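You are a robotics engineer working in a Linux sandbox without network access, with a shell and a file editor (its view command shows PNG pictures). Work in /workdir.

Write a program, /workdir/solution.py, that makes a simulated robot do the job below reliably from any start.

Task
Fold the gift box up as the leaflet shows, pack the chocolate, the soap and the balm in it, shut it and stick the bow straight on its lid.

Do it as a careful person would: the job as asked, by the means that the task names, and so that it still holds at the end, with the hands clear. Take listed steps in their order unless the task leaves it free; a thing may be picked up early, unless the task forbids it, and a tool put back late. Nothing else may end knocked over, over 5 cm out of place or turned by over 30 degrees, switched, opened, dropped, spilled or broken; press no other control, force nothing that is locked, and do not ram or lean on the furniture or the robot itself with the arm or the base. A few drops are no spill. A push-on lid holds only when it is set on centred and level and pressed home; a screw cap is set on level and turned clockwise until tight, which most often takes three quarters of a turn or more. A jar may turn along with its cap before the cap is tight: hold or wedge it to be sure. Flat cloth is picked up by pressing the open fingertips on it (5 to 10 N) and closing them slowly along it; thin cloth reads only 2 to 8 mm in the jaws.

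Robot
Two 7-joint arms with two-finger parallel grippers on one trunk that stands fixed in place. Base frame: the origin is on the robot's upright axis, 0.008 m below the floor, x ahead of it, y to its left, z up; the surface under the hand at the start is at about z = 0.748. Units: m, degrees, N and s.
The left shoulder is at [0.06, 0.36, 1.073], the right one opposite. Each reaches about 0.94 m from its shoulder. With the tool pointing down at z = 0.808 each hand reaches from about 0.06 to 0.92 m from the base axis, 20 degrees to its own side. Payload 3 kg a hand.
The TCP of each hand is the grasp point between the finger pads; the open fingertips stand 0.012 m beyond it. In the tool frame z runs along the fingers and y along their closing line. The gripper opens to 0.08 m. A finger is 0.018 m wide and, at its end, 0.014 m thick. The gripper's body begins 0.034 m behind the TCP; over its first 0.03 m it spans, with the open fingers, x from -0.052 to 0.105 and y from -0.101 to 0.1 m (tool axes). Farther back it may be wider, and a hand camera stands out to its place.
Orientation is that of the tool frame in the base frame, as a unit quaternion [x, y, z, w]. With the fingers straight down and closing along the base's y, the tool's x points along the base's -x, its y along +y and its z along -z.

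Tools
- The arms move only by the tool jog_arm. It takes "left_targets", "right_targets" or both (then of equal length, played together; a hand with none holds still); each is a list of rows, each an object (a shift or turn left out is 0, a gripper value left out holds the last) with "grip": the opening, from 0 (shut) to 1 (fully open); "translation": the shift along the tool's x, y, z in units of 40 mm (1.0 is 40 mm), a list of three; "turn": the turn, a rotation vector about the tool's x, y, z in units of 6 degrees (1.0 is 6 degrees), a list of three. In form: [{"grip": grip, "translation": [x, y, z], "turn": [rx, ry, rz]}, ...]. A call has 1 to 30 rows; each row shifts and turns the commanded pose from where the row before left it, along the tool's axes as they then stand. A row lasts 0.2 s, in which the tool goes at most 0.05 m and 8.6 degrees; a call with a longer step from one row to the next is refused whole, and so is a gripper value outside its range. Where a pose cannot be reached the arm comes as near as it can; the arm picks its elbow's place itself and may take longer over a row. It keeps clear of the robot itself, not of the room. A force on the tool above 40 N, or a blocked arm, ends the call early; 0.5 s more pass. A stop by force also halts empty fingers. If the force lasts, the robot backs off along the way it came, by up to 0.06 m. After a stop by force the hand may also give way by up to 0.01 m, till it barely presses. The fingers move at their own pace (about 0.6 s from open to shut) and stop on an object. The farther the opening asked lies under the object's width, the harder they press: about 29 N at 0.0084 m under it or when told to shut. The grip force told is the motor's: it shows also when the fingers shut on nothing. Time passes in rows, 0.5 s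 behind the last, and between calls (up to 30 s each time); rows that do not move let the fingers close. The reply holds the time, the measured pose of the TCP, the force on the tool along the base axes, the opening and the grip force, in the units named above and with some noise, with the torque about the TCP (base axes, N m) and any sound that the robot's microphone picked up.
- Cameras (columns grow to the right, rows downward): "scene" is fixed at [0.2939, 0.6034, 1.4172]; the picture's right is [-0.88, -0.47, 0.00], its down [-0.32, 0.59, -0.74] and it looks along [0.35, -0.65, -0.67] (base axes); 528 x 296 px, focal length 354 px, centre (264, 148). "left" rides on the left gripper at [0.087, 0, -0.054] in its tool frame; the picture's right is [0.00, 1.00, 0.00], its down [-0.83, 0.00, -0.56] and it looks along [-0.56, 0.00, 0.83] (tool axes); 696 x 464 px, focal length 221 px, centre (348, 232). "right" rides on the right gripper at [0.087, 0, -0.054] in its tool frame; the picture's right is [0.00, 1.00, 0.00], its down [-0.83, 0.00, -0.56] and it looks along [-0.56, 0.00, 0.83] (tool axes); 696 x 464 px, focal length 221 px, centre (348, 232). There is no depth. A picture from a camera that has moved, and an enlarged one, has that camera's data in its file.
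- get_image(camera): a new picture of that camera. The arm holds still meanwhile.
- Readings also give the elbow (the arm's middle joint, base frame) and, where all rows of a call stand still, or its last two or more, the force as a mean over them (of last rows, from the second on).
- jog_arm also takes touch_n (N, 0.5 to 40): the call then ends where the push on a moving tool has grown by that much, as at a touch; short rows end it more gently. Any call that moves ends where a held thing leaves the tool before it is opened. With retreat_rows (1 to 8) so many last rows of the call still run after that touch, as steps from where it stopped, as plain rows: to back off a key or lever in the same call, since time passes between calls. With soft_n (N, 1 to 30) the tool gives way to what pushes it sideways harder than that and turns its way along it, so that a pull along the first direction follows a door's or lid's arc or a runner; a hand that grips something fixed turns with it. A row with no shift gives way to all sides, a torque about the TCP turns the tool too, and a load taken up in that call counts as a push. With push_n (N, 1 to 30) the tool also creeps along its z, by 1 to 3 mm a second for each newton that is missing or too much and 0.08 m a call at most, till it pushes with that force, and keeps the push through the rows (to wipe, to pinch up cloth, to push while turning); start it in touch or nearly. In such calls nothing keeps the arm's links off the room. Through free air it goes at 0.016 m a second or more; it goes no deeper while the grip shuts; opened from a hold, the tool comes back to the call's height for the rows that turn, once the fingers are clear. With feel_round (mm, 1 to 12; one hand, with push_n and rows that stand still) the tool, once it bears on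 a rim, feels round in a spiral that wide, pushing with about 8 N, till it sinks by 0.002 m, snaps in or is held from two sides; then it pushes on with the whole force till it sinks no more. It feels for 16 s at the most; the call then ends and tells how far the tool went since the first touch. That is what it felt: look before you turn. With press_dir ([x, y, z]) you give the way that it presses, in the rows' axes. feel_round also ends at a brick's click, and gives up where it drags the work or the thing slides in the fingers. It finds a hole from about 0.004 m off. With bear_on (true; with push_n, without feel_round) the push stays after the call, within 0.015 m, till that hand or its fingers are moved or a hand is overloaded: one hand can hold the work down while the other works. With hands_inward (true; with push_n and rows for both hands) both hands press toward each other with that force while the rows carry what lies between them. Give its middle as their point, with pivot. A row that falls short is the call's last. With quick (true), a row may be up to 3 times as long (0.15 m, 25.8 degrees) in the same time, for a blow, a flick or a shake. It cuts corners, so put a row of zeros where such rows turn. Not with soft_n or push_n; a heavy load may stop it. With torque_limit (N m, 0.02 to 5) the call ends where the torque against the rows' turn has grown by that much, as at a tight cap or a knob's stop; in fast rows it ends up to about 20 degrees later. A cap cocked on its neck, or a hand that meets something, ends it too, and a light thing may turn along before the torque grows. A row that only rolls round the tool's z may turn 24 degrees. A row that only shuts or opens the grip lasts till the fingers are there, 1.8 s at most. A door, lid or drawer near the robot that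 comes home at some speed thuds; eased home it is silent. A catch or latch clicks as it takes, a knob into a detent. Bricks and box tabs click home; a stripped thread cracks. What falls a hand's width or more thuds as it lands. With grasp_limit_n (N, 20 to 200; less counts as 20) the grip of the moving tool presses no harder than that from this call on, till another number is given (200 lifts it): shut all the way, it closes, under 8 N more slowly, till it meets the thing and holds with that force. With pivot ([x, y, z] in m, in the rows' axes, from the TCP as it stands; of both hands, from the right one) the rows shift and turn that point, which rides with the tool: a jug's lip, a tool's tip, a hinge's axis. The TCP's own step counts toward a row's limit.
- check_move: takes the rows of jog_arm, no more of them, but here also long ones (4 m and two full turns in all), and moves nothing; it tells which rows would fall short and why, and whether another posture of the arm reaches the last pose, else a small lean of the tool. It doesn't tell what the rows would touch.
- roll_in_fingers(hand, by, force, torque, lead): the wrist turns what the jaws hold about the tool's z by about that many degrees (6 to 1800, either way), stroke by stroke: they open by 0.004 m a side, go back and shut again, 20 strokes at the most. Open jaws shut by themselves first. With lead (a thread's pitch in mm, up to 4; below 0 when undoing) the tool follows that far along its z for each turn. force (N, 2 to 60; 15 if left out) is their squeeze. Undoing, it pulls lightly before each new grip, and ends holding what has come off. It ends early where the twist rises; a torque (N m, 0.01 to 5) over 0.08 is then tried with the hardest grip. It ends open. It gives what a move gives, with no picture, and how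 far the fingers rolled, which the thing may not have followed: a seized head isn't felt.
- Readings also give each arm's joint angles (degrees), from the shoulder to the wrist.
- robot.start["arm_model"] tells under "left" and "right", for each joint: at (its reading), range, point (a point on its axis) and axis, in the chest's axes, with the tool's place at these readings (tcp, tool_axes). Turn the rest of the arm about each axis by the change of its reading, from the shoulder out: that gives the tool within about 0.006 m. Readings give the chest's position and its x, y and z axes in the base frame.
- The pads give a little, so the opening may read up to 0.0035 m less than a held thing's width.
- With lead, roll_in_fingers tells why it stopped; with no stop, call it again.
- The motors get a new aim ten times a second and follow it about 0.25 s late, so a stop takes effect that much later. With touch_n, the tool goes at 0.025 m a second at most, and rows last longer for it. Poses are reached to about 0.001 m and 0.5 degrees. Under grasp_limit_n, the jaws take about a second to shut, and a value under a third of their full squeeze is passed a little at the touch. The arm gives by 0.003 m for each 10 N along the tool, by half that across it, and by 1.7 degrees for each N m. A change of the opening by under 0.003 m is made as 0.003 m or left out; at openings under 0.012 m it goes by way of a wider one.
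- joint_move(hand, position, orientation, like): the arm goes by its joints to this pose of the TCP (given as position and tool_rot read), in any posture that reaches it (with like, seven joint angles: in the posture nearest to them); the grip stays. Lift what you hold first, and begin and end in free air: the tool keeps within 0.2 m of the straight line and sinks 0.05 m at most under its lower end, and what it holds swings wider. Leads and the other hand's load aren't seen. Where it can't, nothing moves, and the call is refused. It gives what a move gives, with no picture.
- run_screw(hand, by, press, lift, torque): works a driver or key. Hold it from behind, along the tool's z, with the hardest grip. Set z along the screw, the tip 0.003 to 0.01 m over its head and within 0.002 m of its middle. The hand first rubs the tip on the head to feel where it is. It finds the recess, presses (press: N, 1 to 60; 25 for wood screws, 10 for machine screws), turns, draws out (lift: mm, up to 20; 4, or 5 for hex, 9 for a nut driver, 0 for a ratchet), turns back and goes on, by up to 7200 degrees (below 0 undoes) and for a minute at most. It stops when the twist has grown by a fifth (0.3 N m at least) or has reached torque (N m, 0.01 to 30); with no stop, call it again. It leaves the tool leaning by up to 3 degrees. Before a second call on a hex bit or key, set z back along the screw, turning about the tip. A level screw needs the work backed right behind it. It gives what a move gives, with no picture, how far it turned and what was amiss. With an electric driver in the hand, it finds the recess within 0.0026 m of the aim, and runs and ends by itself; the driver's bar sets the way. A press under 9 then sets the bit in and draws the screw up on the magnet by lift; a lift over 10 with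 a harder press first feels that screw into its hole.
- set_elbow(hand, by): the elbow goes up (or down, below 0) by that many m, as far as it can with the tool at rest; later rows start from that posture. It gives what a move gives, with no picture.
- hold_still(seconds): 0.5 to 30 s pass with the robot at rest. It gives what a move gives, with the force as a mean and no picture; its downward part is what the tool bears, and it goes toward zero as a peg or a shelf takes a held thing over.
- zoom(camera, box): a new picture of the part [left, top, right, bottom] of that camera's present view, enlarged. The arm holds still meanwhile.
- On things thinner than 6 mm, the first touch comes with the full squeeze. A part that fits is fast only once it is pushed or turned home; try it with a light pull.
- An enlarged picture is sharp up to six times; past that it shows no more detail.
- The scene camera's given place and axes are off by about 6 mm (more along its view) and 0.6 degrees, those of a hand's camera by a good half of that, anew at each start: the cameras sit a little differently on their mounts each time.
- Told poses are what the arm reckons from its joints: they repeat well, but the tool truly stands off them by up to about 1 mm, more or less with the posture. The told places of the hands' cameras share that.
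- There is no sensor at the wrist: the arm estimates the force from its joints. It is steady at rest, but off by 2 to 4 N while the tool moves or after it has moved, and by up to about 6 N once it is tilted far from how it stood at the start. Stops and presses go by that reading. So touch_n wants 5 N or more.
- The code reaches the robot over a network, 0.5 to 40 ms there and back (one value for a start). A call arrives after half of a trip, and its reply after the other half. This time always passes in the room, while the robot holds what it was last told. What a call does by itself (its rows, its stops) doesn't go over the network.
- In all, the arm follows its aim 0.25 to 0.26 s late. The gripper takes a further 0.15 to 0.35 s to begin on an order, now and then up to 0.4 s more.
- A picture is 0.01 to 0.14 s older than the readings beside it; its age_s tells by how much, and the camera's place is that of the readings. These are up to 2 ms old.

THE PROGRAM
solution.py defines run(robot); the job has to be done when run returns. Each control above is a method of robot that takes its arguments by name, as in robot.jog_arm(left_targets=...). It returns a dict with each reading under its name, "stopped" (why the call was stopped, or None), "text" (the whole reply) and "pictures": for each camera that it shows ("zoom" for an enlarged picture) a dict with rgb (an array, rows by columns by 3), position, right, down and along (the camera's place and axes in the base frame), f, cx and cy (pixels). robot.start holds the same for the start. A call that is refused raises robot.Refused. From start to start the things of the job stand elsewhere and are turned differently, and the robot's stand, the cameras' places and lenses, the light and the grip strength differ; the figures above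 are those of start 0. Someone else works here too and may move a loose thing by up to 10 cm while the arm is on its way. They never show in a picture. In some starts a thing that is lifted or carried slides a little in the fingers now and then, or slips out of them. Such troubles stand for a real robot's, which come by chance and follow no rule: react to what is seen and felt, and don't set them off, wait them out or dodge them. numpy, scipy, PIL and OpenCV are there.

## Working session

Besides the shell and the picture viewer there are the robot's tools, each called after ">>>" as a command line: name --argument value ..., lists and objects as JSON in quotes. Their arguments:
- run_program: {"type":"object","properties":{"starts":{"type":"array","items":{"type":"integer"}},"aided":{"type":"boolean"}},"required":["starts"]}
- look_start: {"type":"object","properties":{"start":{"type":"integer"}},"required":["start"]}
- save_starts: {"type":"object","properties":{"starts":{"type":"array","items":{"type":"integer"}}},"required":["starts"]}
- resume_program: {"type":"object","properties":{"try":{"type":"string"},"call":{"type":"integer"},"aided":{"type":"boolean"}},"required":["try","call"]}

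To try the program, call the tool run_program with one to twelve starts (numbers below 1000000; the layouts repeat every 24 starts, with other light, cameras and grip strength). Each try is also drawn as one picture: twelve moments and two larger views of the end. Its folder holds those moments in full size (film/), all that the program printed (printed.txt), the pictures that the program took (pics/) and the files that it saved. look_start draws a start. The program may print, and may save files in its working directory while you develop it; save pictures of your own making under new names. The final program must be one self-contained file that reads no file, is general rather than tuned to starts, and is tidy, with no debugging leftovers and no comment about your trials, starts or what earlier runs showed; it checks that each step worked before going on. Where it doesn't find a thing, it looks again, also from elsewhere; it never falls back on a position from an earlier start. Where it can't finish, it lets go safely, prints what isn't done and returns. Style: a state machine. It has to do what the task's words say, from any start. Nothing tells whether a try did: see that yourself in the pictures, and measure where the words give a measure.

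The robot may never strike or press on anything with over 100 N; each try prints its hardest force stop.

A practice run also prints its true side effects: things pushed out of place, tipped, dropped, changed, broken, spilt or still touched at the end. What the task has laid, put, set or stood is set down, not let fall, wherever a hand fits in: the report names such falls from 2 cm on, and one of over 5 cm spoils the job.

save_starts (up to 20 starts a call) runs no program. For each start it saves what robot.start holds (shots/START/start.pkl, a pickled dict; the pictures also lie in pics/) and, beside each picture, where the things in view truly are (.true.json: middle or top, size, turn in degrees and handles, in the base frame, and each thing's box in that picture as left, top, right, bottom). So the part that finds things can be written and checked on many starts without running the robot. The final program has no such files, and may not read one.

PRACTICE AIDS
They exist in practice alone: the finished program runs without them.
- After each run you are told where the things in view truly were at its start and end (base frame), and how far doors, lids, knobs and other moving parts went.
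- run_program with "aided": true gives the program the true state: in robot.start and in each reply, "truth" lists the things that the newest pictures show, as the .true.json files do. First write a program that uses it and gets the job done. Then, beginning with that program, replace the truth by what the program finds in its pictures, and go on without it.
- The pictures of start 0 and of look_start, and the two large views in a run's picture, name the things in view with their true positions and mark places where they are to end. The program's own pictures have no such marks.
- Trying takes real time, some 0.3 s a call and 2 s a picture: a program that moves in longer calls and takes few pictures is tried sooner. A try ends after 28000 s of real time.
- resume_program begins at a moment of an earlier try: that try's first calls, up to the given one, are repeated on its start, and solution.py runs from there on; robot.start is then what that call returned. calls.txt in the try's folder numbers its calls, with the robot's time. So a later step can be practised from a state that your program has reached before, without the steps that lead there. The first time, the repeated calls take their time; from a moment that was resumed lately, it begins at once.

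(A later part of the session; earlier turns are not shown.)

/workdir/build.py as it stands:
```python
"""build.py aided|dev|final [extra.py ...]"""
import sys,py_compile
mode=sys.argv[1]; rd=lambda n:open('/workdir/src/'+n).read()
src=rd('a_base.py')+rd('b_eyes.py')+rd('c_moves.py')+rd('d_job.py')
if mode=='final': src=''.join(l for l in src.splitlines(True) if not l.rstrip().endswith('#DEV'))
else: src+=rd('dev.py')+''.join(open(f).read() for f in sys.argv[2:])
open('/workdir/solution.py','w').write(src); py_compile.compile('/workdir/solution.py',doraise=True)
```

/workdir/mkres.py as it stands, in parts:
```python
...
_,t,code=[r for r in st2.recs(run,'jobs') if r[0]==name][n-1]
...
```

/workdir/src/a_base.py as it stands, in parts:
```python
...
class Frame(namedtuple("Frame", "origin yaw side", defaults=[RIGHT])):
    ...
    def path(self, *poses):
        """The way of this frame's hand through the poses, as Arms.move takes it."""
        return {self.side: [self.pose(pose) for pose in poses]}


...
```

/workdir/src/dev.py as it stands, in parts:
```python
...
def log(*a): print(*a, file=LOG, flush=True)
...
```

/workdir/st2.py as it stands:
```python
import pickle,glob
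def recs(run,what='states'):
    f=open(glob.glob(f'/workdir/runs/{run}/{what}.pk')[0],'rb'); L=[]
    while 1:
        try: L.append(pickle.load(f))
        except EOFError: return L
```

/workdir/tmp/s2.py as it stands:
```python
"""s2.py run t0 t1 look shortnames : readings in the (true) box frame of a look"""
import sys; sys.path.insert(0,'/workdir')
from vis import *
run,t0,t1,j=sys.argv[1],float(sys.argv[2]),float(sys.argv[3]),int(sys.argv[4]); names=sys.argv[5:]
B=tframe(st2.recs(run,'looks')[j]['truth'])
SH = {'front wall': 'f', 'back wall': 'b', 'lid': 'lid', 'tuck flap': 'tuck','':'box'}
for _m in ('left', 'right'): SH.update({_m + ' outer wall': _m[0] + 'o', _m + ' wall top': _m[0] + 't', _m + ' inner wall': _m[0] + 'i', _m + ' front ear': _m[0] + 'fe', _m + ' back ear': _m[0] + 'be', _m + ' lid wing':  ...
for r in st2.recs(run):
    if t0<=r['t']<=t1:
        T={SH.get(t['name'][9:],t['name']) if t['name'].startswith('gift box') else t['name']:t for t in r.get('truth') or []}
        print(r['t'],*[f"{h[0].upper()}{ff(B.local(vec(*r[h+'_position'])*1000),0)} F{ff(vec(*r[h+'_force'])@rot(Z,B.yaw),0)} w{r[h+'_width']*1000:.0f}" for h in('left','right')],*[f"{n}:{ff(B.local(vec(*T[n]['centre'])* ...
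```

```bash
cd /workdir && cat > tmp/lock2.py <<'E'
"""lock2.py runs: per lock_side attempt: b / rt at each squeeze and press, clicks"""
import sys; sys.path.insert(0,'/workdir')
import st2,glob,re
for a in sys.argv[1:]:
  for d in sorted(glob.glob(f'/workdir/runs/{a}*')):
    run=d.split('/')[-1]; R=st2.recs(run); A={}; S={}; C=[]
    for r in R:
        A.update({t['name'][9:]:t['now'] for t in r.get('truth') or [] if 'now' in t}); S[r['t']]=dict(A),r
        if 'heard' in r['text']: C+=[r['t']]*r['text'].split('heard')[1].split('\n')[0].count('click')
    side='right'; out=[]; n=0
    for l in open(d+'/log.txt'):
        w=l.split()
        if w[0] in('b141','back','105'): out.append(f"{w[0]}:{S[float(w[1])][0]['back wall']:.1f}")
        if w[0]=='105': side='right' if 'R[' in l else 'left'; out[-1]=side[0].upper()+out[-1]
        if w[0]=='shut': n=0
        if w[0] in('shut','seat'):
            a_,r=S[float(w[1])]
            if n in(0,3): out.append(('[' if n==0 else '')+f"{a_['back wall']:.1f}/{a_[side+' wall top']:.0f}")
            out[-1]+='*'*C.count(float(w[1])); n+=1
        if w[0]=='SETBACK' and 'tabs' in l: out.append('FAIL')
    print(run[-2:],f"g{max(r['right_grasp_force'] for r in R):.0f}",*out)
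E
python3 tmp/lock2.py 066 068
```

```text
57 g25 b141:139.8 back:83.3 R105:82.3 [84.5/72 84.3/78 [84.2/77** 86.7/91 L105:90.1 [90.1/79** 90.1/90
63 g28 b141:141.9
66 g29 b141:141.6 back:84.5 R105:83.6 [85.3/76** 87.1/89 L105:89.5 [89.5/77** 89.5/90
67 g21 b141:141.1 back:84.0 R105:83.7 [85.1/74** 87.0/91 L105:89.4 [89.4/78** 89.4/91
68 g26 b141:141.7 back:84.5 R105:83.9 [85.1/72** 87.1/89 L105:90.0 [90.0/79** 90.0/91
69 g30 b141:140.6 back:83.8 R105:82.8 [85.4/75** 87.0/90 L105:89.8 [89.8/79** 89.8/91
70 g28 b141:141.1 back:84.0 R105:82.8 [85.0/77** 87.1/90 L105:89.1 [89.1/76** 89.1/90
71 g26 b141:141.6 back:84.3 R105:83.5 [85.4/72 85.1/77 [84.6/81** 87.0/90 L105:89.1 [89.1/77** 89.1/90
63 g29 b141:141.6 back:84.1 R105:81.2 [82.7/72 83.6/75 [83.4/71 83.4/76 [83.4/70 83.5/76 [83.2/71 83.3/76 [83.2/71 83.9/87 FAIL R105:83.8 [83.8/82 84.5/88** L105:89.2 [89.2/77** 89.2/90
70 g28 b141:142.0 back:84.8 R105:83.6 [85.6/75** 87.1/90 L105:89.2 [89.2/78** 89.2/90
72 g44 b141:141.0 back:84.3 R105:83.0 [85.3/74 85.2/77 [84.7/79** 87.1/91 L105:89.8 [88.1/73 88.1/76 [88.1/72 88.1/78 [88.1/73 88.1/78 [88.1/82** 89.2/92
73 g38 b141:141.3 back:84.1 R105:83.5 [85.4/74 85.0/77 [84.4/80** 86.8/91 L105:89.0 [89.0/73 89.0/77 [89.0/84** 89.0/91
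74 g42 b141:140.3 back:83.0 R105:81.3 [83.2/73 83.5/74 [83.3/74 83.4/75 [83.4/76 83.3/75 [83.1/71 83.3/75 [83.1/70 83.2/75 FAIL back:82.9 R105:82.9 R105:77.7 R105:76.3
75 g31 b141:141.7 back:84.6 R105:83.6 [85.7/75 85.5/77 [85.4/81** 87.1/90 L105:89.0 [89.0/73 89.0/78 [89.0/83** 89.0/91
76 g37 b141:141.4 back:84.2 R105:83.9 [85.5/76** 87.0/90 L105:89.4 [89.4/79** 89.4/91
77 g41 b141:141.2 back:84.2 R105:81.2 [83.1/71 83.3/78 [83.4/77 83.8/87 [84.0/86** 86.1/89 L105:88.9 [88.9/75** 88.9/92
78 g33 b141:141.5 back:84.4 R105:83.8 [84.8/73 84.6/77 [84.2/81** 87.1/90 L105:90.5 [90.5/79** 90.5/90
79 g35 b141:140.9 back:84.0 R105:83.3 [85.0/76** 87.0/92 L105:89.9 [89.9/73 89.9/74 [89.9/75 89.9/77 [89.9/78** 89.9/92
```

```bash
cd /workdir && cat mkres.py; cat > tmp/lock3.py <<'E'
import sys; sys.path.insert(0,'/workdir')
import st2,glob,re
for a in sys.argv[1:]:
  for d in sorted(glob.glob(f'/workdir/runs/{a}*')):
    run=d.split('/')[-1]; R=st2.recs(run); A={}; S={}
    for r in R:
        A.update({t['name'][9:]:t['now'] for t in r.get('truth') or [] if 'now' in t}); S[r['t']]=dict(A)
    out=[]
    for l in open(d+'/log.txt'):
        w=l.split()
        if w[0] in('b141','be','ears','scoop','raised','back','105'):
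            s=S[float(w[1])]; out.append(f"{w[0]}:{s['back wall']:.1f}/{s['right back ear']:.1f}")
        if w[0]=='105': out.append(f"lid{s['lid']:.0f} rt{s['right wall top']:.0f}"); break
    print(run[-2:],*out)
E
python3 tmp/lock3.py 066 068
```

```text
"""mkres.py RUN STATE [nth] [stop_state] : writes tmp/res.py (build.py dev tmp/res.py) and prints the call to resume at"""
import sys,st2
run,name=sys.argv[1:3]; n=int(sys.argv[3]) if sys.argv[3:] else 1
_,t,code=[r for r in st2.recs(run,'jobs') if r[0]==name][n-1]
s='def dev_begin(job, state):\n'+''.join(f'    {c}\n' for c in code)+f'    return job.{name}\n'
if sys.argv[4:]: s+=f'Job.{sys.argv[4]} = lambda self: None\n'
open('/workdir/tmp/res.py','w').write(s)
print([l for l in open(f'/workdir/runs/{run}/calls.txt') if l[0].isdigit() and abs(float(l.split()[1])-t)<0.06])
57 b141:139.8/-2.7 be:87.9/141.3 ears:82.7/141.3 scoop:73.6/141.3 raised:73.6/89.1 back:83.3/82.8 105:82.3/94.3 lid12 rt81
63 b141:141.9/-8.2
66 b141:141.6/-4.9 be:90.7/144.2 ears:83.9/144.2 scoop:74.5/84.3 raised:74.2/90.5 back:84.5/84.4 105:83.6/92.5 lid10 rt86
67 b141:141.1/-4.2 be:89.0/146.1 ears:83.5/146.1 scoop:74.2/146.1 raised:74.2/89.5 back:84.0/86.5 105:83.7/90.4 lid10 rt87
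68 b141:141.7/-5.0 be:89.4/146.4 ears:83.9/146.4 scoop:74.3/146.4 raised:74.3/89.7 back:84.5/86.7 105:83.9/90.0 lid10 rt88
69 b141:140.6/-3.5 be:88.1/142.1 ears:83.2/142.1 scoop:73.9/142.1 raised:73.9/89.0 back:83.8/83.3 105:82.8/91.7 lid12 rt80
70 b141:141.1/-4.2 be:89.6/143.1 ears:83.4/143.1 scoop:73.9/143.1 raised:73.9/89.4 back:84.0/83.5 105:82.8/89.9 lid10 rt76
71 b141:141.6/-4.9 be:89.3/143.4 ears:83.7/143.4 scoop:74.1/143.4 raised:74.1/89.5 back:84.3/84.8 105:83.5/90.8 lid9 rt86
63 b141:141.6/-4.9 be:90.2/142.8 ears:83.4/142.8 scoop:72.3/79.6 raised:72.3/89.3 back:84.1/80.5 105:81.2/96.4 lid9 rt73
70 b141:142.0/-5.4 be:89.1/143.9 ears:84.3/143.9 scoop:74.6/143.9 raised:74.6/89.5 back:84.8/84.1 105:83.6/91.0 lid10 rt87
72 b141:141.0/-4.1 be:89.4/143.1 ears:83.7/143.1 scoop:74.3/143.1 raised:74.3/89.2 back:84.3/84.1 105:83.0/90.0 lid12 rt79
73 b141:141.3/-4.5 be:88.4/144.7 ears:83.6/144.7 scoop:74.0/144.7 raised:74.0/89.3 back:84.1/85.7 105:83.5/90.8 lid11 rt86
74 b141:140.3/-3.2 be:88.8/143.4 ears:82.3/143.4 scoop:73.4/81.4 raised:73.0/89.6 back:83.0/81.6 105:81.3/95.8 lid9 rt75
75 b141:141.7/-5.0 be:88.9/142.5 ears:84.0/142.5 scoop:74.3/142.5 raised:74.3/89.0 back:84.6/84.3 105:83.6/90.8 lid10 rt87
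76 b141:141.4/-4.6 be:90.4/144.4 ears:83.7/144.4 scoop:74.0/144.4 raised:74.0/89.3 back:84.2/85.4 105:83.9/90.7 lid10 rt89
77 b141:141.2/-4.3 be:88.2/141.6 ears:83.6/141.6 scoop:74.0/141.6 raised:74.0/89.1 back:84.2/80.5 105:81.2/96.1 lid11 rt74
78 b141:141.5/-4.7 be:89.3/145.1 ears:83.9/145.1 scoop:74.5/145.1 raised:74.5/89.7 back:84.4/86.0 105:83.8/90.1 lid10 rt88
79 b141:140.9/-3.9 be:90.8/142.0 ears:83.3/142.0 scoop:74.0/142.0 raised:74.0/89.4 back:84.0/83.6 105:83.3/90.0 lid11 rt78
```

```bash
cd /workdir && sed -n '/^SETBACK/,$p' runs/068_start74/log.txt | sed -n 2,16p | cut -c1-150; echo; sed -n '/^SETBACK/,$p' runs/068_start63/log.txt | sed -n 2,14p | cut -c1-150; python3 tmp/s2.py 068_start74 243 254 5 ri rt b| cut -c1-170
```

```text
  last 210.5  | -1,1,0 y1 L[60,-56,48]F[1,-2,-1]w1.8 R[200,-30,170]F[-1,2,1]w40.4
let_go 210.5
hold_front 219.7
  fit#5 0.94 d[0,15 y-4] err[1,-2,0 y0] front=54/53 back=76/77 lid=84/85 fe=81/80 be=85/82 o=50/50 t=16/42 i=173/62
  pinch 230.3 b=77 f=54 rfe=80 ri=62 | -1,1,0 y-0 L[60,-83,39]F[-1,-1,-1]w1.8
right_back 232.1
  back 242.8 b=83 f=90 rfe=87 | 0,0,0 y-0
lock_side 242.8
  105 249.8 rbe=99 rfe=95 ri=-46 ro=70 rt=140 | -3,2,0 y1 R[74,-5,76]F[10,-4,29]w37.4
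   ! 251.8 stopped in row 1 (right hand): the force on the tool passed its limit at 45 N (the reading
SETBACK stopped in row 1 (right hand): the force on the tool passed its limit at 45 N
  last 251.8 rbe=88 rfe=88 ri=-1 ro=67 rt=102 | -3,2,0 y1 L[62,-55,48]F[0,-1,0]w1.9 R[71,-4,76]F[-1,1,7]w36.9
let_go 251.8
hold_front 263.4
  fit#7 0.84 d[-2,15 y-4] err[0,-1,0 y-1] front=53/52 back=76/76 lid=84/85 fe=80/80 be=82/82 o=48/50 t=105/76 i=89/4

  last 225.2  | -1,2,0 y0 L[60,-56,46]F[1,1,2]w1.9 R[200,-30,170]F[0,2,-1]w40.5
let_go 225.2
hold_front 234.1
  fit#6 0.97 d[-1,6 y-1] err[0,-1,0 y0] front=84/84 back=83/84 lid=91/91 fe=81/90 be=81/90 o=87/90 t=96/83 i=89/96
  pinch 244.7 f=84 | 0,1,0 y1 L[60,-60,47]F[0,2,2]w1.9
right_back 245.8
lock_side 245.8
  105 252.7 f=90 ri=97 rt=82 | 0,1,0 y1 R[73,-7,61]F[2,0,1]w38.3
  shut 258.8  | -1,2,0 y1 R[83,-8,32]F[2,2,3]w6.5
  seat 260.4  | -1,2,0 y1 R[83,-8,32]F[-1,0,0]w8.9
  seat 261.7 ri=94 rt=86 | -1,2,0 y1 R[83,-8,27]F[1,-1,7]w8.9
   ! 262.8 heard: click, click
  seat 262.8 b=84 rt=88 | -1,2,0 y1 R[83,-7,27]F[3,-2,7]w6.5
245.7 L-59,-57,48 F-1,-1,9 w2 R231,-1,129 F-2,2,1 w56 rt:126,-1,47/42 b:0,58,30/83
247.8 L-60,-57,48 F-1,-1,9 w2 R90,-8,77 F6,-1,10 w56 ri:93,-0,58/44 rt:123,-0,48/70
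249.8 L-61,-58,48 F-4,-1,8 w2 R75,-7,76 F10,-4,29 w37 ri:72,0,62/-46 rt:102,1,55/140
251.0 L-61,-58,48 F-4,-1,8 w2 R73,-7,74 F10,-5,36 w35 ri:70,1,62/-34 rt:101,1,55/130
251.8 L-61,-57,48 F-0,-1,-0 w2 R72,-5,76 F-1,1,7 w37 ri:73,1,62/-4 rt:104,1,56/104
254.0 L-61,-57,48 F-1,-2,2 w2 R72,-6,77 F-1,0,2 w49 ri:73,1,63/4 rt:104,1,56/95
```

```bash
cd /workdir && for f in runs/06[3568]*/log.txt; do grep -B3 -A2 "left the tool" $f | grep -E "R\[|left the" | sed "s/^/$(echo $f | cut -c6-16) /" | sed 's/stopped in//; s/(right hand).*//; s/|.*R\[/R[/' | cut -c1-90; done; grep -h "see#.* soap" runs/068_start63/log.txt | tail -3; python3 - <<'E'
from vis import *
last=None
for l in st2.recs('068_start63','looks'):
    s=[(n,l['truth'][n]['centre'][:2],l['truth'][n]['yaw']) for n in('soap','chocolate')]
    if s!=last: print(l['state'],l['views'][0]['reading']['t'],s,l['truth']['gift box']['centre'][:2])
    last=s
E
```

```text
063_start48    ! 261.4  row 1 (left hand): the held thing left the tool; the commanded pos
063_start55   balm 368.6  R[220,74,25]F[-1,1,2]w44.2
063_start55    ! 369.8  row 2 
063_start55   last 370.5  R[219,74,107]F[-1,-1,-1]w13.0
063_start55   balm 390.9  R[220,73,25]F[0,0,0]w44.2
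063_start55    ! 394.0  row 8 
063_start55   last 396.1  R[28,-10,105]F[-2,-1,1]w0.0
065_start57   chocolate 353.8  R[314,-34,24]F[-1,2,2]w41.4
065_start57    ! 357.0  row 9 
065_start57   last 358.3  R[-30,-10,95]F[-2,1,0]w0.8
065_start61   105 172.8 rbe=90 rfe=90 ri=13 rt=87 R[73,-7,61]F[2,-1,2]w38.2
065_start61    ! 175.3  row 1 
065_start61   shut 180.5 ri=102 rt=78 R[83,-7,32]F[0,-1,4]w6.5
066_start69   soap 336.6  R[234,26,25]F[0,1,-1]w53.2
066_start69    ! 339.2  row 5 
066_start69   last 340.7  R[23,-12,95]F[0,-1,0]w1.8
066_start70   balm 351.0  R[248,159,26]F[-1,1,1]w44.3
066_start70    ! 352.2  row 2 
066_start70   last 353.4  R[248,159,98]F[-2,1,-1]w9.4
066_start70   bow 545.1  R[322,239,24]F[-1,2,-2]w46.1
066_start70    ! 547.7  row 5 
066_start70   last 550.4  R[20,0,88]F[0,1,-1]w0.0
068_start63   soap 460.0 rt=86 R[231,22,20]F[2,0,-1]w54.8
068_start63    ! 462.9  row 4 
068_start63   last 465.1  R[24,-11,94]F[1,-1,0]w0.0
068_start70   chocolate 314.7  R[338,87,24]F[-1,1,1]w41.8
068_start70    ! 317.5  row 7 
068_start70   last 319.7  R[-30,-10,95]F[-1,0,-2]w0.0
068_start75   chocolate 329.6  R[320,8,24]F[-2,-1,2]w41.5
068_start75    ! 330.9  row 2 
068_start75   last 331.7  R[320,9,97]F[0,-1,0]w0.0
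  see#24 soap 0.30
  see#25 soap 0.23
  see#26 soap 0.82 err[1,1 y-180]
survey 0.0 [('soap', [0.601, -0.071], -93.0), ('chocolate', [0.611, -0.157], -93.0)] [0.627, 0.254]
lock_side 225.2 [('soap', [0.597, -0.046], -93.0), ('chocolate', [0.611, -0.157], -93.0)] [0.577, 0.226]
hold_front 285.7 [('soap', [0.593, -0.023], -104.0), ('chocolate', [0.611, -0.157], -93.0)] [0.571, 0.088]
raise_side 331.6 [('soap', [0.592, -0.024], -105.0), ('chocolate', [0.611, -0.157], -93.0)] [0.572, 0.088]
fold_tuck 354.8 [('soap', [0.592, -0.025], -106.0), ('chocolate', [0.611, -0.157], -93.0)] [0.571, 0.088]
pick_gift 402.9 [('soap', [0.592, -0.025], -106.0), ('chocolate', [0.676, -0.133], -93.0)] [0.566, 0.173]
pack_gift 428.2 [('soap', [0.592, -0.024], -106.0), ('chocolate', [0.566, 0.203], -85.0)] [0.566, 0.173]
inspect_box 435.2 [('soap', [0.592, -0.024], -106.0), ('chocolate', [0.565, 0.204], -86.0)] [0.565, 0.174]
inspect_box 450.0 [('soap', [0.592, -0.024], -106.0), ('chocolate', [0.564, 0.231], -86.0)] [0.564, 0.201]
pack_gift 465.1 [('soap', [0.584, 0.098], 51.0), ('chocolate', [0.564, 0.231], -86.0)] [0.564, 0.202]
inspect_box 497.9 [('soap', [0.584, 0.098], 51.0), ('chocolate', [0.553, 0.367], -86.0)] [0.553, 0.338]
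```

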